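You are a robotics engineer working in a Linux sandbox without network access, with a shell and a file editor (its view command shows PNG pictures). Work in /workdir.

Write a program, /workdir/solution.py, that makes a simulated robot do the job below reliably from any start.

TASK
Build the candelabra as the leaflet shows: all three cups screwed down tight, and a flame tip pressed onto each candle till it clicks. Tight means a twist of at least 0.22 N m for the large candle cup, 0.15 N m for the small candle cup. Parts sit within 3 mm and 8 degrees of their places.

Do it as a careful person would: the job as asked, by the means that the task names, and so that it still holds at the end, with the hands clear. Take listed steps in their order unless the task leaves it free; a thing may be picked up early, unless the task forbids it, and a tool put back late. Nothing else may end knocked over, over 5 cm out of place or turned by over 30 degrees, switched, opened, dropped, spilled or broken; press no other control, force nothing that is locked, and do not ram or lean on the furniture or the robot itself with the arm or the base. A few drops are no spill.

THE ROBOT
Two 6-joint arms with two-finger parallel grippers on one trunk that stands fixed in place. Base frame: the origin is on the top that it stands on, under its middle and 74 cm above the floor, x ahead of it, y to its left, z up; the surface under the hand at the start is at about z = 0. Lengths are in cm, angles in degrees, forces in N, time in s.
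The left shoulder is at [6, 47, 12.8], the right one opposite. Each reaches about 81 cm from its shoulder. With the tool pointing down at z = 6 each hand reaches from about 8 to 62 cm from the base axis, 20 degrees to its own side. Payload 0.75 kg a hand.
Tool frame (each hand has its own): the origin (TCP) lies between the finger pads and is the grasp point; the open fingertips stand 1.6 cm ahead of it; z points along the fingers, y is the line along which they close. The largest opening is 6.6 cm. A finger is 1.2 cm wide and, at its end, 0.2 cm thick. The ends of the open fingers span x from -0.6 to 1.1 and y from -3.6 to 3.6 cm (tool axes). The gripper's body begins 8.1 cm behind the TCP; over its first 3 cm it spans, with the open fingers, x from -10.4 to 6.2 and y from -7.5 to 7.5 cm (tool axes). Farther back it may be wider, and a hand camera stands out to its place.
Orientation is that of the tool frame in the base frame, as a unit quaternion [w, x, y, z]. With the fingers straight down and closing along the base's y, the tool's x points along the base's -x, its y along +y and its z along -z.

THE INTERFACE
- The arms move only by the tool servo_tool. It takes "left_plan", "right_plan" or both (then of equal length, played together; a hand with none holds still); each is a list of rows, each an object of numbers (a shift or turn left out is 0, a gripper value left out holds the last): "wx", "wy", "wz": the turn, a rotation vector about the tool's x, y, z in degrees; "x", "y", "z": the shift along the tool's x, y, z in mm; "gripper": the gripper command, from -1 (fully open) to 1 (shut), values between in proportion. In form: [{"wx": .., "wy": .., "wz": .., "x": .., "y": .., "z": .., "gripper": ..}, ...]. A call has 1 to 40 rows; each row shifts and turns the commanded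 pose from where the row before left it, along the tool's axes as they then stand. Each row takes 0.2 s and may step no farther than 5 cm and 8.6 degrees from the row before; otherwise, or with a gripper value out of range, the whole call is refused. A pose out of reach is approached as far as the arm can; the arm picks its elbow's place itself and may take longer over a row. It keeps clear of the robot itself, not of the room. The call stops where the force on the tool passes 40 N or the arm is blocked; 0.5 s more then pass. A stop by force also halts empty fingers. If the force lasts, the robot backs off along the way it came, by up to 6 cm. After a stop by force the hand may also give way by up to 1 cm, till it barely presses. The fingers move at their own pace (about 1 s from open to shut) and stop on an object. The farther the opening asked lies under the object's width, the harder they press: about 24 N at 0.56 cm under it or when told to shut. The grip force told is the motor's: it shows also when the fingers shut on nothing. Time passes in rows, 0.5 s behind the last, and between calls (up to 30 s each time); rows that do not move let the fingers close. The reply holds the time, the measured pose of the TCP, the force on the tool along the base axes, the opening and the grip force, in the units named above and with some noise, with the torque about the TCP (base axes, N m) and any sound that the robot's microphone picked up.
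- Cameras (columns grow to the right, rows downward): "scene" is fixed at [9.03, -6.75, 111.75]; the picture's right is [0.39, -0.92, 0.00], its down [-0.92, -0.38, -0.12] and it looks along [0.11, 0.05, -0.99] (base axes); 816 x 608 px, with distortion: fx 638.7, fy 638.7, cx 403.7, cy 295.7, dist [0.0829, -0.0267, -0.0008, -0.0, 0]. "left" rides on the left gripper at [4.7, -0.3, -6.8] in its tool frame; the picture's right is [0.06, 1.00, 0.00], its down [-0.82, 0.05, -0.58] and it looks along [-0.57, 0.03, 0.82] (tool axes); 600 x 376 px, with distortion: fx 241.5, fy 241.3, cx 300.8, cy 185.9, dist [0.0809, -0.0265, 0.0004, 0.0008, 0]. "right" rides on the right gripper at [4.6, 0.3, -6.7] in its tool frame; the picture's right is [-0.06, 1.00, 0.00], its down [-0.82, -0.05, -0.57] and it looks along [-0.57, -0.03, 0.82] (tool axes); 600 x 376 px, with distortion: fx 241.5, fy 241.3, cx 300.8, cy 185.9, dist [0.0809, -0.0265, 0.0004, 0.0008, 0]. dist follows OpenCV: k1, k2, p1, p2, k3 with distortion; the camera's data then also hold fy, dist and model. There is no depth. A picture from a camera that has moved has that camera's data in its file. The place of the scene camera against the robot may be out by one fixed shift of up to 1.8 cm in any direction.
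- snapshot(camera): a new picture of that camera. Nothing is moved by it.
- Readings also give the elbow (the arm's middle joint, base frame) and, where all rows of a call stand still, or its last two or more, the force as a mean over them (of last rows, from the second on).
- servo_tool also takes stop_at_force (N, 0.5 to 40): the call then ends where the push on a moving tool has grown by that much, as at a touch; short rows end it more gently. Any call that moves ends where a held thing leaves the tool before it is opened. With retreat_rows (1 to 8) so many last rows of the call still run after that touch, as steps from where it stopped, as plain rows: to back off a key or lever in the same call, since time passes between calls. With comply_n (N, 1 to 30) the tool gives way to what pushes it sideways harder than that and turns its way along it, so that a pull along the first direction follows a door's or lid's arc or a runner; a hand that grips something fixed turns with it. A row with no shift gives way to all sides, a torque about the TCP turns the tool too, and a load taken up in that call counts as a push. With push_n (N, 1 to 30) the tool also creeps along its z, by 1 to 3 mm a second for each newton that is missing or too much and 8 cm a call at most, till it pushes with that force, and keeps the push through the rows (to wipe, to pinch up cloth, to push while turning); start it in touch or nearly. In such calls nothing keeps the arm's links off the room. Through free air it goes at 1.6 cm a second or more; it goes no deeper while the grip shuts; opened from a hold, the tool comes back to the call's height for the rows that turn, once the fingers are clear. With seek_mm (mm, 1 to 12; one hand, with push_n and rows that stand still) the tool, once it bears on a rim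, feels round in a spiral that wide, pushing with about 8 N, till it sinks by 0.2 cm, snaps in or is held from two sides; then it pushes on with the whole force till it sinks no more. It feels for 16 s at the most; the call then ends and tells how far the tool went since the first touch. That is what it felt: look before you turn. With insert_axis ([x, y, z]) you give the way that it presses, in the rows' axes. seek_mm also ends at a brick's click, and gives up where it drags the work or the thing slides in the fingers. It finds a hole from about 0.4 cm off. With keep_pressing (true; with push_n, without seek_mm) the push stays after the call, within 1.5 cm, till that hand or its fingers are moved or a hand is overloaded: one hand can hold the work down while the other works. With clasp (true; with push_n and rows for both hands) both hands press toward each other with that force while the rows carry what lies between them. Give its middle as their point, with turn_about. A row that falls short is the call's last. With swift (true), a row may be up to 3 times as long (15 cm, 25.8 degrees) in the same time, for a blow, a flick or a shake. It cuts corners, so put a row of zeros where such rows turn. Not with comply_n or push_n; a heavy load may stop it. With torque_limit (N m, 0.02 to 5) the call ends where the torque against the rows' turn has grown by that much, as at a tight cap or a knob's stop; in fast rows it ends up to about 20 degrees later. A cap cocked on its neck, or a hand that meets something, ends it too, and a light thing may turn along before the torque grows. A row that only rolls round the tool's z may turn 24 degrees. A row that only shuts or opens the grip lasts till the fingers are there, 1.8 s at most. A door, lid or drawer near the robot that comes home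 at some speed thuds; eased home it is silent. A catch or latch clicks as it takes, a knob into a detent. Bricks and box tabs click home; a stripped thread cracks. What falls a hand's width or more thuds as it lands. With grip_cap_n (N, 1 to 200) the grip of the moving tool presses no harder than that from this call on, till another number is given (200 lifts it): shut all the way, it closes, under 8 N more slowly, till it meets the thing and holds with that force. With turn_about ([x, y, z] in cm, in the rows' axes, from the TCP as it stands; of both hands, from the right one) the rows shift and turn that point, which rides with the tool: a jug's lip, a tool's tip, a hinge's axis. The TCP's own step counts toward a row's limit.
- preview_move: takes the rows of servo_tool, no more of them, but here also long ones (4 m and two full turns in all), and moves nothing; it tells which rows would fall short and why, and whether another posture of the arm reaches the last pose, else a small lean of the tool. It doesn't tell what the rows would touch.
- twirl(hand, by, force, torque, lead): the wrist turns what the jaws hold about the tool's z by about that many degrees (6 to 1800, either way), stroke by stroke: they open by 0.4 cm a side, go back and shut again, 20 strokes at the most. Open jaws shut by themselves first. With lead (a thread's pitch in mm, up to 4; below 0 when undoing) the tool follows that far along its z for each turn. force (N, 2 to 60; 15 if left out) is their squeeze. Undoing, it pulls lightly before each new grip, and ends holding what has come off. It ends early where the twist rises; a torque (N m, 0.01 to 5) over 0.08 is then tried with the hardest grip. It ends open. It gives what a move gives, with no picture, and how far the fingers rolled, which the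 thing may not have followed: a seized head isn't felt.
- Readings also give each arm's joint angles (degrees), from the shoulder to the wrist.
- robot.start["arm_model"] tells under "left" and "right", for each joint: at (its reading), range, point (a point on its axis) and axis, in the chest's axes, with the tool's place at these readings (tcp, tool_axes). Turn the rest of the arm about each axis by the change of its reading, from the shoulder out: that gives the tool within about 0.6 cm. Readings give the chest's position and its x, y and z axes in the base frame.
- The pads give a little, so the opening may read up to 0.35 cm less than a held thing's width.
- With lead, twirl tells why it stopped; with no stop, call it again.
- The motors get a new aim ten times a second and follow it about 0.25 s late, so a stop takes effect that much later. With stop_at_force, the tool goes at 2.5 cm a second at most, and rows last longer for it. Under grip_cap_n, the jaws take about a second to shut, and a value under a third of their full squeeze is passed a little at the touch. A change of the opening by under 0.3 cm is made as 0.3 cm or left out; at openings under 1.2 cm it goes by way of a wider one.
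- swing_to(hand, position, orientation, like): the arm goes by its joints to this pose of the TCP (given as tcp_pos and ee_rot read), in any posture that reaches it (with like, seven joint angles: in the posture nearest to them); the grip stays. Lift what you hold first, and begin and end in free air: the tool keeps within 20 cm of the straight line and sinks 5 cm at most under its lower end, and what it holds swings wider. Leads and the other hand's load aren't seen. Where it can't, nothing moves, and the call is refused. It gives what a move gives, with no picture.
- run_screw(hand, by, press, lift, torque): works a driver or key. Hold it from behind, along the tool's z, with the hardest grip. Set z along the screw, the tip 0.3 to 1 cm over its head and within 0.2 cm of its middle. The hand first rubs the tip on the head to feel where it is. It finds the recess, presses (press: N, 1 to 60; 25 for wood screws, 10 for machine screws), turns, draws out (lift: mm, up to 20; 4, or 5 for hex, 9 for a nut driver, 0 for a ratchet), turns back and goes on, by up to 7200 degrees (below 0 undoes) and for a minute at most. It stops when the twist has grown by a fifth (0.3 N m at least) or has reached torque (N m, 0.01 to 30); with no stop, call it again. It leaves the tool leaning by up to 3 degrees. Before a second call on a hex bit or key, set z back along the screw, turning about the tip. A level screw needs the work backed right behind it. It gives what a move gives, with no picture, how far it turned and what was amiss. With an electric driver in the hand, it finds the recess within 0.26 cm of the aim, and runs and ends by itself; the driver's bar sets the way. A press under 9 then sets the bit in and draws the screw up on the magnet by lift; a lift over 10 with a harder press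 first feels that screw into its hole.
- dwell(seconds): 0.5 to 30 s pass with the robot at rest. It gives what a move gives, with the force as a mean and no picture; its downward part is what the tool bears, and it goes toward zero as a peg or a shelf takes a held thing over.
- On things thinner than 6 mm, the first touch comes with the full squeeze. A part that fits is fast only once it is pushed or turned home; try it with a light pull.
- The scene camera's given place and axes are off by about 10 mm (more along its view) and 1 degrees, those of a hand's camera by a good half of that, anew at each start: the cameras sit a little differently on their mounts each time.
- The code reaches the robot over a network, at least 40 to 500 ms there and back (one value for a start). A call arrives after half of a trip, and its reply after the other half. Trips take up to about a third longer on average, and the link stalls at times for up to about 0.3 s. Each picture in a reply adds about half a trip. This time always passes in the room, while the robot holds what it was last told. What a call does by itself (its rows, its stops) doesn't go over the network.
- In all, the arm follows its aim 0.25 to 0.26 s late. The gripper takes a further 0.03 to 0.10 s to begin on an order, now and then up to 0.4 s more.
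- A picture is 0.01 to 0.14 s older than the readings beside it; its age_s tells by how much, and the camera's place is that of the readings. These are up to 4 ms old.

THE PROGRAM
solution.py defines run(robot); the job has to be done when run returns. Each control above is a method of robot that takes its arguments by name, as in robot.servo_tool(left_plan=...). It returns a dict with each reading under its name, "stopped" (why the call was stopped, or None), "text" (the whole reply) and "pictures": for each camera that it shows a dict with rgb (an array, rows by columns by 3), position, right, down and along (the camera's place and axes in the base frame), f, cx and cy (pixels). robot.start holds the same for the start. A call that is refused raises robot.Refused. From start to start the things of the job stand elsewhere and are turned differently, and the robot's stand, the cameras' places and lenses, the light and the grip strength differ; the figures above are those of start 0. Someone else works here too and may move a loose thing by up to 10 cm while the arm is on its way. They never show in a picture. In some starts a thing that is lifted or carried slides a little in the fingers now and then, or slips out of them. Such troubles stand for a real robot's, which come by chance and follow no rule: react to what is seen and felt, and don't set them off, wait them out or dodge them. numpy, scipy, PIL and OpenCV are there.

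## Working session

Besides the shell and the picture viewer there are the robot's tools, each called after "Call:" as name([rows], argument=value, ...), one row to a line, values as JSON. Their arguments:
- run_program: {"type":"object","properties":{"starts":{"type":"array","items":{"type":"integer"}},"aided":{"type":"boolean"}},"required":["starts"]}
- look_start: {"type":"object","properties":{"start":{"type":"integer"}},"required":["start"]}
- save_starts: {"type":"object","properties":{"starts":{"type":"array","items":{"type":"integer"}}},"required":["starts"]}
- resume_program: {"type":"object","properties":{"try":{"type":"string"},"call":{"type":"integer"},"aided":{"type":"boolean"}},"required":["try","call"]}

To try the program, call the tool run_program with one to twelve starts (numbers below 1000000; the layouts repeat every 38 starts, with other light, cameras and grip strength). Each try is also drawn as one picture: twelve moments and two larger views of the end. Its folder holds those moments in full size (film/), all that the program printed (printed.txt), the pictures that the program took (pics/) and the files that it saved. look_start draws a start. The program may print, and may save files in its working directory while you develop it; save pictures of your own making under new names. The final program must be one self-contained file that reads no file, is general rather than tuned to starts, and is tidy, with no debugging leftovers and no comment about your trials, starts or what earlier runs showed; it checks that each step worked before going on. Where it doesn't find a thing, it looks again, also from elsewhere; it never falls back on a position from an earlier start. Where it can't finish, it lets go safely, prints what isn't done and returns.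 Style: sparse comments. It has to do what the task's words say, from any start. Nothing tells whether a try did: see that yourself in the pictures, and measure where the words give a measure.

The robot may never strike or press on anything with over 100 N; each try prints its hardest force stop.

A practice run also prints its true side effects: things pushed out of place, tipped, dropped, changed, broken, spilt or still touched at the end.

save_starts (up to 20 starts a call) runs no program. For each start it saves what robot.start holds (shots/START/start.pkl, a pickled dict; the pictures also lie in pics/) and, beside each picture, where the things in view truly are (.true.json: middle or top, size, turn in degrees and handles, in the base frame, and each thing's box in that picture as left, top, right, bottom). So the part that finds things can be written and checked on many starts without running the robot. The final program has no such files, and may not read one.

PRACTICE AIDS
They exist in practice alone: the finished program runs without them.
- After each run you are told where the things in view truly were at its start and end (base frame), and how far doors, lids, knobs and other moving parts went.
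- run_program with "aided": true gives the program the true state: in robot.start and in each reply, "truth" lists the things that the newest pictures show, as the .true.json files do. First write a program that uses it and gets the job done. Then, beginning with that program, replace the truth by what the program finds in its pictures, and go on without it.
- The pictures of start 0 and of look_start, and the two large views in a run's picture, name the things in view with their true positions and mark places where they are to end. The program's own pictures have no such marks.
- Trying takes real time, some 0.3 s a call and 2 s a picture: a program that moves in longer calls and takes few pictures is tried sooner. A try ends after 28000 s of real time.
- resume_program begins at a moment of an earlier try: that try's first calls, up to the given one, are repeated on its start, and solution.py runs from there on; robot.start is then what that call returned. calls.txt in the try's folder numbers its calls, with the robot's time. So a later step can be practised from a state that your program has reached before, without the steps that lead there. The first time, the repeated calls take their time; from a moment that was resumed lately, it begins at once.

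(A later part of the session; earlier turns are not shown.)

```bash
cd /workdir; cat src/e_arm.py src/f_plan.py
```

```text
# ---------------------------------------------------------------- the arms

AXES = (Z, Y, Y, Z, Y, Z)
LINKS = [shift(v) for v in (0, 0, (6, 0, 30), (0, 0, 30), 0, 0)]
HAND = shift((0, 0, 20))
LIMITS = np.array([[-175, -104, 2, -175, -105, -175], [175, 70, 178, 175, 126, 175]])
FRICTION = np.array([0.35, 0.8, 0.6, 0.4, 0.3, 0.6])
SWAYS = 1.8 * unit(corners(*[range(-2, 3)] * 3))


class Trouble(Exception):
    """A step did not work out."""


def forward(q, count=6):
    T = np.eye(4)
    for link, axis, angle in zip(LINKS[:count], AXES, q):
        T = T @ link @ turn(axis * angle)
    return T @ HAND if count == 6 else T


def backward(T):
    """Joint angles, with the wrist bent either way, for a tool pose seen from the shoulder."""
    wrist, upper = T[:3, 3] - 20 * T[:3, 2], np.hypot(6, 30)
    bend = (wrist @ wrist - upper ** 2 - 900) / (60 * upper)
    if abs(bend) > 1:
        return []
    bend, lean = np.arccos(bend), np.arctan2(6, 30)
    rise = np.arctan2(np.hypot(*wrist[:2]), wrist[2]) - np.arctan2(30 * np.sin(bend), upper + 30 * np.cos(bend))
    q = np.array([bearing(wrist), np.degrees(rise - lean), np.degrees(bend + lean)])
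    M = forward(q, 3)[:3, :3].T @ T[:3, :3]
    a, b, c = bearing(M[:2, 2]), between(M[:, 2], Z), bearing((-M[2, 0], M[2, 1]))
    return [np.r_[q, a, b, c], np.r_[q, wrap(a + 180), -b, wrap(c + 180)]]


def nearest(options, q):
    return min(options, key=lambda other: abs(other - q).sum(), default=None)


def sag(q):
    """How far the motors' aim has to lead the joints against the arm's weight."""
    return np.array([0, -0.025 * np.hypot(*forward(q, 4)[:2, 3]), -0.55, 0, 0, 0])


class Link:
    """The line to the robot, with its latest readings."""

    def __init__(self, robot):
        self.robot, self.readings, self.clicks = robot, robot.start, 0

    def call(self, name, **arguments):
        try:
            reply = getattr(self.robot, name)(**arguments)
        except self.robot.Refused as refusal:
            raise Trouble(f'{name} was refused: {refusal}') from refusal
        if 'left_tcp_pos' in reply:
            self.readings = reply
        self.clicks += 'click' in str(reply.get('heard', ''))
        return reply


class Arm:
    """One arm. 'Read' poses are the robot's own; all others are corrected by the calibration."""

    def __init__(self, link, name, side):
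        self.link, self.name, self.side = link, name, side
        self.shoulder = shift((6, 47 * side, 12.8))
        self.base = Var(self.shoulder, (0.5, 0.3, 0.1), 0.5)
        self.offsets = [Var(np.eye(4), 0, 2 * axis) for axis in AXES]
        self.mount = Var(inv(self.read) @ told_pose(link.readings['pictures'][name]), 0.6, 0.3)
        self.correction = np.zeros(6)
        self.held = self.hold = self.table = self.last_sight = None
        self.way_out = []
        self.forget_aim()

    @property
    def read(self):
        w, x, y, z = self.link.readings[self.name + '_ee_rot']
        T = shift(self.link.readings[self.name + '_tcp_pos'])
        T[:3, :3] = Rotation.from_quat([x, y, z, w]).as_matrix()
        return T

    @property
    def joints(self):
        mirror = -self.side
        return np.delete(self.link.readings[self.name + '_joint angles'], 2) * [mirror, 1, 1, mirror, 1, mirror]

    @property
    def opening(self):
        return self.link.readings[self.name + '_gripper_width']

    @property
    def torque(self):
        return self.link.readings[self.name + '_wrist_torque'][2]

    @property
    def pose(self):
        return resolve(self.chain())[0]

    def chain(self):
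        q, links = self.joints, [self.base]
        for link, axis, angle, offset in zip(LINKS, AXES, q, self.offsets):
            links += [link @ turn(axis * angle), offset]
        return links + [HAND @ inv(self.shoulder @ forward(q)) @ self.read]

    def calibration(self):
        return [self.base, self.mount, *self.offsets]

    def adopt_calibration(self):
        self.correction = np.array([twist(offset.T)[3:] @ axis for offset, axis in zip(self.offsets, AXES)])

    def frame(self, q, count=6):
        return self.base.T @ forward(q + self.correction, count)

    def solutions(self, T, margin=4):
        options = [q - self.correction for q in backward(inv(self.base.T) @ T)]
        return [q for q in options if (q > LIMITS[0] + margin).all() and (q < LIMITS[1] - margin).all() and q[2] > 20]

    def posture(self, T, like):
        q = nearest(self.solutions(T, 1), like)
        if q is None or abs(q - like).max() > 70:
            raise Trouble(f'the {self.name} arm does not reach that far')
        return q

    def forget_aim(self):
        self.aim = self.shoulder @ forward(self.joints + sag(self.joints))

    def play(self, aims, **options):
        """Sends the motors' aim through these read poses. False if the robot stopped short."""
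        for k in range(0, len(aims), 40):
            chunk = aims[k:k + 40]
            steps = [twist(inv(A) @ B) * [10, 10, 10, 1, 1, 1] for A, B in zip([self.aim] + chunk, chunk)]
            plan = [dict(zip(('x', 'y', 'z', 'wx', 'wy', 'wz'), map(float, step))) for step in steps]
            if self.link.call('servo_tool', **{self.name + '_plan': plan}, **options)['stopped']:
                self.forget_aim()
                return False
            self.aim = chunk[-1]
        return True

    def travel(self, goal):
        """Moves the joints straight to goal. False if they came to rest elsewhere."""
        q, lead = self.joints + sag(self.joints), goal + sag(goal)
        if q[4] * goal[4] < 0:
            self.swing(lead)
            return abs(self.joints - goal).max() < 8
        tracked = nearest(backward(inv(self.shoulder) @ self.aim), q)
        if tracked is not None and abs(tracked - q).max() < 5:
            q = q + np.clip(tracked - q, -FRICTION, FRICTION)
        self.aim = self.shoulder @ forward(q)
        dense = [forward(q + (lead - q) * t) for t in np.linspace(0, 1, 9)]
        pace = max(max(norm(d[:3]) / 4, norm(d[3:]) / 7.5) for d in (twist(inv(A) @ B) for A, B in zip(dense, dense[1:])))
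        count = int(max(8 * pace, abs(lead - q).max() / 10)) + 1
        shares = np.r_[0.35, np.arange(1, count), count - 0.35, count, count] / count
        if not self.play([self.shoulder @ forward(q + (lead - q) * t) for t in shares]):
            raise Trouble('the arm met something on its way')
        note('travel', self, goal)
        return abs(self.joints - goal).max() < 8

    def swing(self, q):
        T = self.shoulder @ forward(q)
        like = np.insert(q * [-self.side, 1, 1, -self.side, 1, -self.side], 2, 0)
        orientation = np.roll(Rotation.from_matrix(T[:3, :3]).as_quat(), 1)
        self.link.call('swing_to', hand=self.name, position=T[:3, 3].tolist(), orientation=orientation.tolist(), like=like.tolist())
        self.aim = T
        note('travel', self, q, 1)

    def push(self, shift_by, turn_by=np.zeros(3), pace=2.0, **options):
        """Shifts and turns the aim by so much, in base axes."""
        q = self.joints
        back = (self.shoulder @ forward(q) @ inv(self.frame(q)))[:3, :3]
        goal = placed(turn(back @ turn_by) @ self.aim, self.aim[:3, 3] + back @ shift_by)
        count = int(max(norm(shift_by) / pace, norm(turn_by) / 7)) + 1
        return self.play([blend(self.aim, goal, (k + 1) / count) for k in range(count)], **options)

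    def error(self, goal, point=np.zeros(3)):
        """The shift that a point in tool axes still has to make, and the tool's turn, in base axes."""
        now = self.pose
        return apply(goal, point) - apply(now, point), twist(goal @ inv(now))[3:]

    def slide(self, goal, within=0.3, pace=2.0):
        """Goes straight to a pose nearby."""
        for _ in range(4):
            gap, angle = self.error(goal)
            if norm(gap) > 12 or norm(angle) > 30:
                raise Trouble('the hand is not where it should be')
            if norm(gap) < within and norm(angle) < 1:
                return
            if not self.push(gap, angle, pace):
                raise Trouble('the hand met something')

    def sway(self, goal, way, point):
        """A turn per cm of approach that keeps every joint moving, so that none sticks and lags."""
        centre = shift(apply(goal, point))
        moves = [np.eye(4), shift(-way)] + [centre @ turn(axis) @ inv(centre) for axis in (X, Y, Z)]
        postures = [nearest(self.solutions(M @ goal, -20), self.joints) for M in moves]
        if any(q is None for q in postures):
            return np.zeros(3)
        rates = np.array(postures[1:]) - postures[0]
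        return SWAYS[abs(rates[0] + SWAYS @ rates[1:])[:, :5].min(1).argmax()]

    def creep(self, goal, way, distances, point=np.zeros(3), free=0.0, give=0.3, sway=np.zeros(3), leak=0.0):
        """Closes in on goal along a way, in steps that keep a point of the tool on its line.

        Nearer than free, it stops where the tool falls behind by give. Returns the distance left.
        """
        due = self.error(goal, point)[0] @ way
        for count, distance in enumerate(distances):
            gap, angle = self.error(goal, point)
            left, gain = gap @ way, 0.8 if count < 3 else 0.55
            if due <= free and left - due > give:
                return left
            ahead = due - distance + (left - due) * (gain if due > free else leak)
            angle = 0.5 * gain * (angle + sway * due) + sway * (distance - due)
            swing = np.cross(np.radians(angle), self.pose[:3, :3] @ point)
            if not self.push(gain * (gap - left * way) + ahead * way - swing, angle, 0.5):
                raise Trouble('the hand met something')
            note('creep', self, goal, point, way, distance)
            due = distance
        return self.error(goal, point)[0] @ way

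    def feel(self, goal, point):
        """Shoves a point of the tool, which bears on a rim, about goal until it sinks in."""
        start = self.error(goal, point)[0][2]
        for _ in range(8):
            gap, angle = self.error(goal, point)
            note('creep', self, goal, point, -Z, 9)
            if gap[2] > start + 0.2:
                return
            swing = np.cross(np.radians(0.2 * angle), self.pose[:3, :3] @ point)
            self.push(0.15 * unit(gap * [1, 1, 0]) - swing, 0.2 * angle, 0.05)

    def rock(self, point, lean):
        """Rocks the tool once round, about a point in its axes."""
        pivot = shift(apply(self.aim, point))
        self.play([pivot @ turn(v) @ inv(pivot) @ self.aim for v in [*ring(lean, 0, 0.8 * lean), lean * X, 0 * X]])

    def press(self, way, force, rows=2, **options):
        """Lets the robot push along a way with this force."""
        axis = (way @ self.pose[:3, :3]).tolist()
        reply = self.link.call('servo_tool', **{self.name + '_plan': [{}] * rows}, push_n=force, insert_axis=axis, **options)
        self.forget_aim()
        return reply

    def roll(self, angle, pace, sink=0.0, **options):
        """Turns the last joint alone, by pace a row."""
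        shares = np.linspace(0, 1, int(abs(angle) / pace) + 2)[1:]
        return self.play([self.aim @ turn(Z * angle * t) @ shift(Z * sink * t) for t in shares], **options)

    def grip(self, opening, force=200):
        if abs(opening - self.opening) < 0.1:
            return
        plan = [{'gripper': float(np.clip(1 - 2 * opening / WIDEST, -1, 1))}]
        self.link.call('servo_tool', **{self.name + '_plan': plan}, grip_cap_n=force)

    def look(self):
        """A new picture, and the chain to the hand as it stood then."""
        picture = self.link.call('snapshot', camera=self.name)['pictures'][self.name]
        hand = self.chain() + [Var(np.eye(4), 0.08, 0.15)]
        sight = Sight(picture, hand + [self.mount], [Body(fingers(self.opening), hand, 0.06)])
        sight.arm, sight.hand, self.last_sight = self, hand, sight
        return sight

    def imagine(self, T, blockers=()):
        """The camera's view if the tool stood at T."""
        view = copy.copy(self.last_sight)
        view.chain = [T, self.mount]
        view.bodies = [Body(fingers(self.opening), [T], 0.2), *blockers]
        if self.held:
            view.bodies.append(Body(SHAPES[self.held.kind], [T, self.hold], 0.2))
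        return view

    def body(self):
        return Body(fingers(self.opening) + HOUSING, self.chain(), 0.15)

    def bodies(self):
        forearm = Body(turned(Hull(corners(*FOREARM[0]))), [self.frame(self.joints, 3)], 0.15)
        return [self.body(), forearm] + ([Body(SHAPES[self.held.kind], [self.pose, self.hold], 0)] if self.held else [])

    def holds(self, part):
        return abs(self.opening - GRIPS[part.kind].width) < 0.5

    def hold_links(self, swing):
        grip = shift(GRIPS[self.held.kind].point)
        point = shift((self.hold @ grip)[:3, 3])
        spin = {'hub': 3 * Z, 'arm': (0, swing / 2, 3)}.get(self.held.kind, 0)
        return [Var(point, 0.3, (1, swing, 1)), Var(inv(point) @ self.hold @ grip, 0, spin), inv(grip)]

    def load(self):
        return apply(self.hold, CLOUDS[self.held.kind]) if self.held else None

    def cloud(self):
        forearm = np.vstack([ring(4, z, 2.5) for z in np.arange(-4, 33, 2.5)])
        points = np.vstack([apply(T, hull.cloud) for hull, T in self.body().shapes])
        if self.held:
            points = np.vstack([points, self.load()])
        return thinned(np.vstack([apply(self.pose, points), apply(self.frame(self.joints, 3), forearm)]), 0.8)


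def told_pose(picture):
    u, _, v = np.linalg.svd(np.column_stack([picture['right'], picture['down'], picture['along']]))
    T = shift(picture['position'])
    T[:3, :3] = u @ v
    return T
# ---------------------------------------------------------------- keeping clear of things

def box_distance(points, boxes):
    beyond = np.maximum(boxes[:, :, 0] - points[:, None], points[:, None] - boxes[:, :, 1])
    return (norm(beyond.clip(0), axis=2) + beyond.max(2).clip(None, 0)).min(initial=99)


class Space:
    """Tells how much room an arm has among some points, and finds ways through them."""

    def __init__(self, arm, points, opening=None, load=None):
        self.arm, self.points, self.load = arm, points, load
        self.tall = points[points[:, 2] > 8]
        self.fingers = fingers(arm.opening if opening is None else opening)
        self.extremes = np.vstack([apply(T, hull.points) for hull, T in self.fingers + HOUSING])
        if load is not None:
            self.fingers = self.fingers + [(Hull(load[ConvexHull(load).vertices][::3]), np.eye(4))]
            self.extremes = np.vstack([self.extremes, self.fingers[-1][0].points])

    def gaps(self, T):
        """Room round the fingers with their load, and round the gripper's housing."""
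        centre = apply(T, -9 * Z)
        near = apply(inv(T), self.points[(abs(self.points - centre) < 20).all(1)])
        front = near[(abs(near) < 10).all(1)]
        heights = apply(T, self.extremes)[:, 2]
        low = self.extremes[:, 2] > -3
        return (min(heights[low].min(), *(hull.distance(front - F[:3, 3]).min(initial=99) for hull, F in self.fingers)),
                min(heights[~low].min(), box_distance(near, BOXES)))

    def forearm_gap(self, q):
        T = self.arm.frame(q, 3)
        return min(box_distance(apply(inv(T), self.tall), FOREARM), apply(T, 30 * Z)[2] - 4)

    def room(self, q):
        return min(*self.gaps(self.arm.frame(q)), self.forearm_gap(q))

    def open_between(self, a, b, margin, ends):
        """Whether a straight move has the margin; round the ends it may be as tight as they are."""
        sweep = abs(b - a) @ [1.0, 1.0, 0.9, 0.3, 0.4, 0.2] + 1e-6
        t = 0
        while True:
            q = a + (b - a) * min(t, 1)
            need = min(margin, *(tight - 0.2 + 0.05 * norm(q - end) for end, tight in ends))
            spare = self.room(q) - need
            if spare < 0 or t >= 1:
                return spare >= 0
            t += np.clip(spare, 1.0, 4.0) / sweep

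    def route(self, goal):
        """Joint positions that lead to goal, with as wide a margin as can be had."""
        for margin in (2.0, 1.2, 0.6):
            path = self.search(self.arm.joints, goal, margin)
            if path:
                return path
        raise Trouble(f'the {self.arm.name} arm finds no free way')

    def search(self, start, goal, margin):
        ends = [(q, self.room(q)) for q in (start, goal)]

        def leg(a, b):
            stops = [a, *wrist_crossing(a, b), b]
            return stops[1:] if all(self.open_between(p, q, margin, ends) for p, q in zip(stops, stops[1:])) else None

        direct = leg(start, goal)
        if direct:
            return direct
        dice = np.random.default_rng(0)
        trees = [[(start, [start])], [(goal, [goal])]]
        for attempt in range(400):
            grown, other = trees[attempt % 2], trees[1 - attempt % 2]
            q, trail = grown[dice.integers(len(grown)) if attempt > 20 else 0]
            if dice.random() < 0.25:
                T = shift(dice.uniform(0, 14) * Z) @ self.arm.frame(q) @ shift(-dice.uniform(0, 8) * Z)
                new = nearest(self.arm.solutions(T), q)
                if new is None:
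                    continue
            else:
                new = q + (other[0][0] - q) * dice.uniform(0, 0.6) + dice.normal(size=6) * [12, 8, 8, 10, 10, 10]
                new = new - np.array([0, 22, 4, 0, 0, 0]) * dice.random()
                new = np.clip(new, LIMITS[0] + [0, 0, 25, 5, 5, 5], LIMITS[1] - 8)
            if abs(new[4]) < 12 or self.room(new) < margin or not leg(q, new):
                continue
            grown.append((new, trail + [new]))
            for q, rest in sorted(other, key=lambda node: norm(node[0] - new))[:3]:
                if leg(new, q):
                    stops = (trail + [new] + rest[::-1])[::-1 if attempt % 2 else 1]
                    path, i = [], 0
                    while i < len(stops) - 1:
                        j = next((j for j in range(len(stops) - 1, i + 1, -1) if leg(stops[i], stops[j])), i + 1)
                        path, i = path + wrist_crossing(stops[i], stops[j]) + [stops[j]], j
                    return path
        return None


def wrist_crossing(a, b):
    """Two stops that take the wrist through straight by its middle joint alone."""
    if a[4] * b[4] >= 0:
        return []
    middle = a + (b - a) * a[4] / (a[4] - b[4])
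    return [np.r_[middle[:4], np.sign(q[4]) * 9, middle[5]] for q in (a, b)]


def strain(q):
    """How ill a posture suits fine work: stretched, wrist near straight, or near a joint's end."""
    spare = np.minimum(q - LIMITS[0], LIMITS[1] - q)
    return (max(0, 60 - q[2]) / 20) ** 2 + (max(0, 28 - abs(q[4])) / 8) ** 2 + ((20 - spare).clip(0) ** 2).sum() / 200
```

```bash
cd /workdir; cat src/g_find.py src/h_bench.py
```

```text
# ---------------------------------------------------------------- finding the parts

RACK = 2.1
RACKED = {'large pan': 2.03, 'small pan': 2.03, 'flame': 2.2}
COMPASS = ring(1, 0, np.pi / 8)[:, :2]
CENTRES = {kind: (cloud.min(0) + cloud.max(0)) / 2 for kind, cloud in CLOUDS.items()}
SKINS = {kind: thinned(np.vstack([apply(T, shape.cloud) for shape, T in shapes if shape.tone == BRASS]), 0.6)
         for kind, shapes in SHAPES.items() if kind not in ('foot', 'candle')}


class Part:
    def __init__(self, kind, pose):
        self.kind = kind
        self.lay(pose, False)

    def lay(self, pose, steady=True):
        """The part lies loose. If it is known how it rests, it can only shift and spin."""
        middle = CENTRES[self.kind]
        low = apply(pose, CLOUDS[self.kind])[:, 2].min()
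        upright = abs(pose[2, 2]) > 0.9999 and self.kind != 'arm'
        rise, lean = (0.03 if low < 0.01 or self.kind in RACKED else 0.15, 0.2) if upright else (0.06, 1) if steady else (0.4, 20)
        spin = 20 * (self.kind == 'hub' or not upright)
        self.chain = [Var(shift(apply(pose, middle)), (1.5, 1.5, rise), (lean, lean, spin)), placed(pose, 0), shift(-middle)]

    def mount(self, host, offset, play, lean, spin):
        self.chain = host.chain + [Var(offset, play, (lean, lean, spin))]

    def ground(self):
        """Sets a part that is nearly on the table, or on its rack, right down on it."""
        pose = self.pose
        if abs(pose[2, 2]) > 0.997 and self.kind != 'arm':
            pose = aligned(pose, Z * np.sign(pose[2, 2]))
        low = apply(pose, CLOUDS[self.kind])[:, 2].min()
        floor = 0 if low < 0.6 else RACKED.get(self.kind, low) if abs(low - RACK) < 0.5 else low
        self.lay(shift((floor - low) * Z) @ pose)

    @property
    def pose(self):
        return resolve(self.chain)[0]

    @property
    def centre(self):
        return apply(self.pose, CENTRES[self.kind])

    def cloud(self):
        return apply(self.pose, CLOUDS[self.kind])

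    def body(self, margin=None):
        return Body(SHAPES[self.kind], self.chain, margin)


class Spot:
    """A patch of a picture that may be a part."""

    def __init__(self, sight, pixels, height, clipped):
        self.sight, self.pixels, self.clipped = sight, pixels, clipped
        self.middle = (pixels.min(0) + pixels.max(0)) / 2
        self.place = sight.on_plane(self.middle, height)
        ray = self.place - sight.pose[:3, 3]
        self.far, self.steep = norm(ray), -unit(ray)[2]
        self.scale = ray @ sight.pose[:3, 2] / sight.focal[0]
        self.area = len(pixels) * self.scale ** 3 * sight.focal[0] / self.far
        self.worth = self.steep / self.far * (0.3 if clipped else 1) * min(self.area, 6) ** 0.5

    def usable(self):
        return self.steep > 0.45 and self.far < 55 and -6 < self.place[0] < 70 and -66 < self.place[1] < 56


def table_colour(sights):
    samples, grid = [], corners(range(6, 50, 2), range(-50, 42, 2), [0])
    for sight in sights:
        seen = grid[sight.sees(grid)]
        samples += list(sample(sight.smooth, sight.project(seen)[None])[0]) if len(seen) else []
    return np.median(np.log(np.array(samples) + 4), 0)


def tints(sight):
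    """How much brighter, redder and bluer than the table each pixel is."""
    red, green, blue = np.moveaxis(np.log(sight.smooth + 4) - sight.arm.table, 2, 0)
    return green, red - green, blue - green


def covered(sight, bodies, grow):
    mask, camera = np.zeros(sight.rgb.shape[:2], np.uint8), sight.pose
    for body in bodies:
        T = body.pose
        for shape, offset in body.shapes:
            points = apply(T @ offset, shape.cloud)
            points = points[unit(points - camera[:3, 3]) @ camera[:3, 2] > 0.3]
            if len(points) > 2:
                cv2.fillConvexPoly(mask, cv2.convexHull(sight.project(points, camera).round().astype(np.int32)), 1)
    return cv2.dilate(mask, np.ones((2 * grow + 1,) * 2, np.uint8)) > 0


def patches(mask, bridge=1):
    labels = ndimage.label(cv2.dilate(mask.astype(np.uint8), np.ones((bridge, bridge))), np.ones((3, 3)))[0] * mask
    return [np.argwhere(labels[box] == k + 1)[:, ::-1] + [box[1].start, box[0].start]
            for k, box in enumerate(ndimage.find_objects(labels))]


def brass_mask(sight):
    bright, red, blue = tints(sight)
    yellow = (bright > -1.5) & (red < 0.12 - 0.45 * blue)
    glint = (bright - cv2.morphologyEx(bright, cv2.MORPH_OPEN, np.ones((17, 17))) > 0.15) & (bright > 0.1)
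    fringe = (yellow & (blue < -0.16) & (bright > -0.2)) | (glint & (red < -0.06))
    mask = ndimage.binary_dilation(yellow & (blue < -0.27), iterations=6, mask=fringe)
    return ndimage.binary_fill_holes(cv2.morphologyEx(mask.astype(np.uint8), cv2.MORPH_CLOSE, np.ones((3, 3))))


def brass_votes(sight, known):
    """1 on brass, -1 on other things and 0 on what is known or in the way."""
    blocked = covered(sight, [b for b in sight.bodies if b.margin is not None] + [p.body() for p in known], 2)
    blocked[[0, -1]] = blocked[:, [0, -1]] = True
    return np.where(blocked, 0, 2.0 * ndimage.binary_dilation(brass_mask(sight)) - 1).astype(np.float32)


def brass_spots(sight, known=()):
    blocked = covered(sight, [b for b in sight.bodies if b.margin is not None] + [p.body() for p in known], 2)
    mask = brass_mask(sight) & ~blocked
    blocked[[0, -1]] = blocked[:, [0, -1]] = True
    sight.astray = ndimage.distance_transform_edt(~(mask | blocked)).astype(np.float32)
    beside = ndimage.binary_dilation(blocked)
    spots = [Spot(sight, P, 2.0, beside[P[:, 1], P[:, 0]].any()) for P in patches(mask, 3) if len(P) > 25]
    return [spot for spot in spots if spot.usable() and 0.9 < spot.area < 160]


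def wick_spots(sight, known=()):
    """Small black dots on ivory, as the pin on a candle's top."""
    bright, _, blue = tints(sight)
    around = cv2.morphologyEx(bright, cv2.MORPH_CLOSE, np.ones((15, 15)))
    blocked = covered(sight, [b for b in sight.bodies if b.margin is not None] + [p.body() for p in known], 1)
    spots = []
    for P in patches((around - bright > 0.45) & ~blocked):
        if 3 < len(P) < 250:
            spot = Spot(sight, P, 6.5, False)
            if spot.usable() and 0.12 < spot.area < 0.7 and (around - bright)[P[:, 1], P[:, 0]].max() > 0.8:
                rim = sight.project(ring(0.75, -0.4, 0.3) + spot.place)[None]
                if np.percentile(sample(blue, rim), 30) > -0.02 and np.percentile(sample(bright, rim), 20) > -0.45:
                    spots.append(spot)
    return spots


def grouped(spots, radius):
    """Spots from different sights that lie on one thing, the best first."""
    groups = []
    for spot in sorted(spots, key=lambda s: -s.worth):
        home = next((g for g in groups if norm(g[0].place - spot.place) < radius), None)
        if home is None:
            groups.append([spot])
        elif all(other.sight is not spot.sight for other in home):
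            home.append(spot)
    return groups


def attitudes(kind, fallen):
    if kind != 'arm':
        return [turn(X * 180)] + [turn(Z * a) @ turn(X * 90) for a in range(0, 360, 20)] if fallen else [np.eye(4)]
    return [turn(Z * a) @ turn(Y * pitch) @ turn(X * roll) for a in range(0, 360, 30)
            for pitch in (-30, 0, 30) for roll in range(0, 360, 45)]


def mismatch(kind, poses, spots):
    """How far, in cm, a part at each pose is off the brass, and the spots are off the part."""
    points = np.einsum('nij,mj->nmi', poses[:, :3, :3], SKINS[kind]) + poses[:, None, :3, 3]
    misses = []
    for spot in spots:
        pixels = spot.sight.project(points)
        slip = (spot.middle - (pixels.min(1) + pixels.max(1)) / 2).clip(-2.5, 2.5) * (not spot.clipped)
        pixels += slip[:, None]
        short = ((spot.pixels @ COMPASS.T).max(0) - (pixels @ COMPASS.T).max(1)) * spot.scale
        astray = sample(spot.sight.astray, pixels).mean(1) * spot.scale
        extent = abs(short.clip(0 if spot.clipped else -0.7, 0.7)).mean(1)
        misses.append(np.minimum(extent * (0.4 if kind == 'arm' else 1) + 3 * astray, 0.9) + 0.3 * astray
                      + 0.1 * norm(slip, axis=1) * spot.scale)
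    return np.mean(misses, 0)


def guesses(kind, spots, fallen):
    """The poses of a part that best match the spots, each after its mismatch."""
    poses = np.array(attitudes(kind, fallen) * 2)
    points = np.einsum('nij,mj->nmi', poses[:, :3, :3], SKINS[kind])
    middle = (points.min(1) + points.max(1)) / 2
    floor = np.repeat([0, 1.0 if kind == 'arm' else RACK], len(poses) // 2)
    height = floor + middle[:, 2] - points[..., 2].min(1)
    eye, ray = spots[0].sight.pose[:3, 3], spots[0].sight.rays(spots[0].middle)
    poses[:, :3, 3] = eye + ray * ((height - eye[2]) / ray[2])[:, None] - middle
    dice, free = np.random.default_rng(0), kind == 'arm'
    poses = poses[mismatch(kind, poses, spots).argsort()[:24 if free else 3]]
    for spread in (0.8, 0.7, 0.6, 0.5, 0.4, 0.3, 0.25, 0.2, 0.15) if free else (0.4, 0.2):
        jitter = dice.normal(size=(23, 6)) * spread * [1, 1, free, 17 * free, 17 * free, 17 * free]
        nudges = np.array([np.eye(4)] + [motion(v) for v in jitter])
        pivots = np.array([shift(apply(T, CENTRES[kind])) for T in poses])[:, None]
        tries = pivots @ nudges @ np.linalg.inv(pivots) @ poses[:, None]
        misses = mismatch(kind, tries.reshape(-1, 4, 4), spots).reshape(len(poses), -1)
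        poses = tries[np.arange(len(poses)), misses.argmin(1)]
    return list(zip(misses.min(1), poses))


def settle(part, sights, reaches=(7, 5, 4, 3, 2, 1.5, 1.5), others=()):
    """Fits one part in some sights and tells how well it matches."""
    if not sights:
        return 0
    body = part.body()
    views = [sight.showing([body] + [other.body(0) for other in others]) for sight in sights]
    if part.kind == 'hub' and abs(part.pose[2, 2]) > 0.9:
        part.chain[-1] = part.chain[-1] @ turn(Z * socket_bearing(part.pose, sights))
    return Fit(views, reaches).score()


def socket_bearing(pose, sights):
    angles = np.arange(-90, 90, 4)
    holes = np.array([apply(pose @ turn(Z * a), corners((-SOCKET, SOCKET), (-0.2, 0.2), [2.75])) for a in angles])
    return angles[sum(np.log(sample(s.smooth, s.project(holes)) + 4).sum((1, 2)) for s in sights).argmin()]


def candidates(sights, kinds, known, fallen=False):
    """Parts that could be the unexplained things in the sights, each after its score."""
    guessed, found = [], []
    if 'candle' in kinds:
        for group in grouped([spot for sight in sights for spot in wick_spots(sight, known)], 1.5):
            guessed.append((0, 'candle', shift(group[0].place * [1, 1, 0])))
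    kinds = sorted(set(kinds) & set(SKINS))
    for group in grouped([spot for sight in sights for spot in brass_spots(sight, known)] if kinds else [], 3.2):
        options = [sorted(((miss, kind, T) for miss, T in guesses(kind, group[:4], fallen)), key=first)[:3] for kind in kinds]
        guessed += itertools.chain(*sorted(options, key=lambda best: best[0][0])[:5])
    slack = [(sight.hand[-1], sight.hand[-1].T) for sight in sights]
    for miss, kind, T in guessed:
        if miss < 0.8:
            part = Part(kind, T)
            score = settle(part, best_views(sights, part.centre)) - 0.25 * miss
            found += [(score, part)] * bool(-0.6 < part.cloud()[:, 2].min() < RACK + 0.8)
            for var, before in slack:
                var.T = before
    return found


def identify(sights, wanted, known, passes=(False, False, True)):
    """Finds as many of the kinds wanted as the sights show, taking them off the list."""
    parts = []
    for fallen in passes:
        for score, part in sorted(candidates(sights, wanted, known + parts, fallen) if wanted else [], key=first)[::-1]:
            if score > 0.5 and part.kind in wanted and all(norm(part.centre - p.centre) > 2.2 for p in known + parts):
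                wanted.remove(part.kind)
                parts.append(part)
    return parts


def best_views(sights, point, count=4):
    views = [s for s in sights if s.sees(point + corners((-1, 1), (-1, 1), [0])).all()]
    return sorted(views, key=lambda s: norm(s.pose[:3, 3] - point))[:count]


def finger_sight(arm, sights):
    """The open fingers against a background blended from many sights."""
    view = copy.copy(sights[0])
    view.smooth = np.percentile([sight.smooth for sight in sights], 70, axis=0).astype(np.float32)
    view.chain = [arm.mount]
    view.bodies = [Body(fingers(WIDEST, FINGERS[:1]), []), Body(fingers(WIDEST, FINGERS[1:]), [], 0.05)]
    return view


def bundle(sights, parts, extra, reaches):
    views = []
    for sight in sights:
        near = [part.body() for part in parts if norm(part.centre - sight.pose[:3, 3]) < 55]
        views.append(sight.showing(near))
    return Fit(views + extra, reaches)
# ---------------------------------------------------------------- the bench: what is where

# Where the left hand looks from: x, y, z, heading, tilt. The right hand mirrors it.
SURVEY = [(33, 29, 26, 105, 0), (28, 30, 26, 90, 0), (39, 34, 22, 45, 30), (44, 21, 28, 0, 0), (22, 20, 26, -45, 40),
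          (30, 24, 26, -75, 0), (33, 11, 26, -90, 0), (38, 20, 26, -105, 35), (33, 42, 22, -135, 0),
          (42, 54, 22, -120, 0), (28, 21, 26, 165, 15)]
REST = (27, 45, 24, -30, 0)


def pillar(x, y, radius, low, high):
    return np.vstack([ring(radius, z, 1.5) for z in np.arange(low, high, 1.5)]) + [x, y, 0]


STAND = np.vstack([pillar(0, 0, 4.8, 0.5, 12), pillar(0, 0, 3, 12, 65)]
                  + [pillar(6, y, radius, 1, high) for y in (47, -47) for radius, high in ((11, 2), (7.5, 22))])
UNSEEN = np.vstack([corners(range(8, 48, 2), range(-22, 22, 2), [20]), corners(range(53, 70, 2), range(-40, 40, 2), [10, 18, 26])])


def station(arm, x, y, z, heading, tilt):
    return max(arm.solutions(placed(pointing(heading * arm.side, tilt), (x, y * arm.side, z))), key=lambda q: q[4])


KIT = ['vase', 'bead', 'hub', 'upper column', 'large pan', 'large cup'] + ['arm', 'small pan', 'small cup'] * 2 \
    + ['candle', 'flame'] * 3
GRID_SHAPE = 80, 134
GRID = corners(*map(range, GRID_SHAPE), [0]) - [6, 70, 0]


def find_foot(sights, extra=()):
    large = [spot for sight in sights for spot in brass_spots(sight) if spot.area > 55 and spot.place[0] < 52]
    spots = max(grouped(large, 9), key=len, default=[])
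    if len(spots) < 2:
        return None
    foot = Part('foot', shift(np.median([spot.place for spot in spots], 0) * [1, 1, 0]))
    plate = Body(SHAPES['foot'][:1], foot.chain)
    Fit([spot.sight.showing([plate]) for spot in spots] + list(extra), (35, 30, 25, 20, 15, 10, 8, 6, 4))
    return foot


def calibrate(arms, sights):
    """Finds the foot and the parts, and with them how the arms and cameras truly stand."""
    grips = []
    for arm in arms:
        own = [sight for sight in sights if sight.arm is arm]
        arm.table = table_colour(own)
        grips.append(finger_sight(arm, own))
        if Fit(grips[-1:], (60, 50, 40, 30, 20, 15, 10, 8, 6, 5, 4, 3, 2, 2)).score() < 0.5:
            raise Trouble(f'the {arm.name} camera does not show its fingers')
    foot = find_foot(sights, grips)
    if foot is None:
        raise Trouble('the foot is not to be seen')
    bundle(sights, [foot], grips, (8, 6, 5, 4, 3, 2))
    links = [var for arm in arms for var in arm.calibration()]
    slack = [sight.hand[-1] for sight in sights]
    with spreads(links, 0), spreads(slack, 3):
        parts = [foot] + identify(sights, list(KIT), [foot], (False, False))
    bundle(sights, parts, grips, (6, 5, 4, 3, 2, 1.5))
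    for var in links:
        var.spread = np.zeros(6)
    for arm in arms:
        arm.adopt_calibration()
    return parts


def clutter(sights, parts):
    """How high anything but the parts may stand on each cell of the grid."""
    votes = np.zeros((2, 2, len(GRID)))
    for sight in sights:
        bright, red, blue = tints(sight)
        bare = (blue > -0.2) & (blue < 0.09) & (abs(red) < 0.15) & (bright > -0.6)
        rack = (bright < -0.3) & (bright > -1.8) & (red > 0) & (blue > -0.3) & (blue < 0.45)
        blocked = covered(sight, [body for body in sight.bodies if body.margin is not None] + [p.body() for p in parts], 2)
        for tally, mask, height in zip(votes, (bare, rack), (0, RACK)):
            rays = GRID + Z * height - sight.pose[:3, 3]
            pixels = sight.project(GRID + Z * height)
            seen = np.flatnonzero(sight.inside(pixels) & (unit(rays) @ sight.pose[:3, 2] > 0.4) & (unit(rays)[:, 2] < -0.4))
            column, row = pixels[seen].round().astype(int).T
            tally[0, seen] += mask[row, column] & ~blocked[row, column]
            tally[1, seen] += ~blocked[row, column]
    (bare, looks), (rack, rack_looks) = votes.reshape(2, 2, *GRID_SHAPE)
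    rack = ndimage.binary_opening(rack > 0.6 * rack_looks, np.ones((2, 2)))
    rack = ndimage.binary_closing(rack, np.ones((7, 7)))
    beneath = (cKDTree(np.vstack([p.cloud()[:, :2] for p in parts])).query(GRID[:, :2])[0] < 2).reshape(GRID_SHAPE)
    unknown = (bare <= 0.3 * looks) & ~rack & ~beneath
    bulk = ndimage.binary_closing(ndimage.binary_opening(unknown, np.ones((3, 3))), np.ones((3, 3)))
    slope = np.where((GRID[:, 0] > 46) & (abs(GRID[:, 1]) < 45), 2.5, 0.8)
    return np.maximum(slope * ndimage.distance_transform_edt(bulk).ravel(), RACK * (rack | unknown).ravel())


class Bench:
    """The two arms among the parts."""

    def __init__(self, robot):
        self.link = Link(robot)
        self.arms = [Arm(self.link, 'left', 1), Arm(self.link, 'right', -1)]
        self.parts, self.work, self.fixed = [], [], np.vstack([STAND, UNSEEN])
        self.site, self.focus = np.eye(4), np.zeros(3)

    def other(self, arm):
        return self.arms[arm is self.arms[0]]

    def standing(self, *skip):
        return [part for part in self.parts if part not in skip and all(part is not arm.held for arm in self.arms)]

    def obstacles(self, *skip):
        return np.vstack([self.fixed] + [part.cloud() for part in self.standing(*skip)])

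    def space(self, arm, *avoid):
        return Space(arm, np.vstack([self.obstacles(), self.other(arm).cloud(), *avoid]), load=arm.load())

    def go(self, arm, q):
        space = self.space(arm)
        if not any(all(arm.travel(stop) for stop in space.route(q)) for _ in range(3)):
            raise Trouble(f'the {arm.name} arm does not follow its way')

    def rest(self, arm):
        q = station(arm, *REST)
        if abs(arm.joints - q).max() > 5:
            self.go(arm, q)

    def look(self, arm):
        sight = arm.look()
        sight.bodies += self.other(arm).bodies()[:2]
        return sight

    def missing(self):
        return list((collections.Counter(KIT + ['foot']) - collections.Counter(p.kind for p in self.parts)).elements())

    def tour(self):
        sights = []
        self.rest(self.arms[1])
        for arm in self.arms:
            for view in SURVEY:
                self.go(arm, station(arm, *view))
                sights.append(self.look(arm))
            self.rest(arm)
        return sights

    def survey(self):
        for arm in self.arms:
            arm.travel(arm.joints - [0, 9, 0, 0, 0, 0])
        sights = self.tour()
        self.parts = calibrate(self.arms, sights)
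        self.parts += identify(sights, self.missing(), self.parts, (False, True))
        for part in self.parts:
            part.ground()
        heights = clutter(sights, self.parts)
        tops = (GRID + Z * heights[:, None])[heights > 0]
        racks = tops[(tops[:, 2] == RACK) & (abs(tops[:, 0] - 32) < 18) & (abs(tops[:, 1]) < 45)]
        self.fixed = np.vstack([STAND, tops] + [racks + step for step in (X / 2, Y / 2, (X + Y) / 2)])
```

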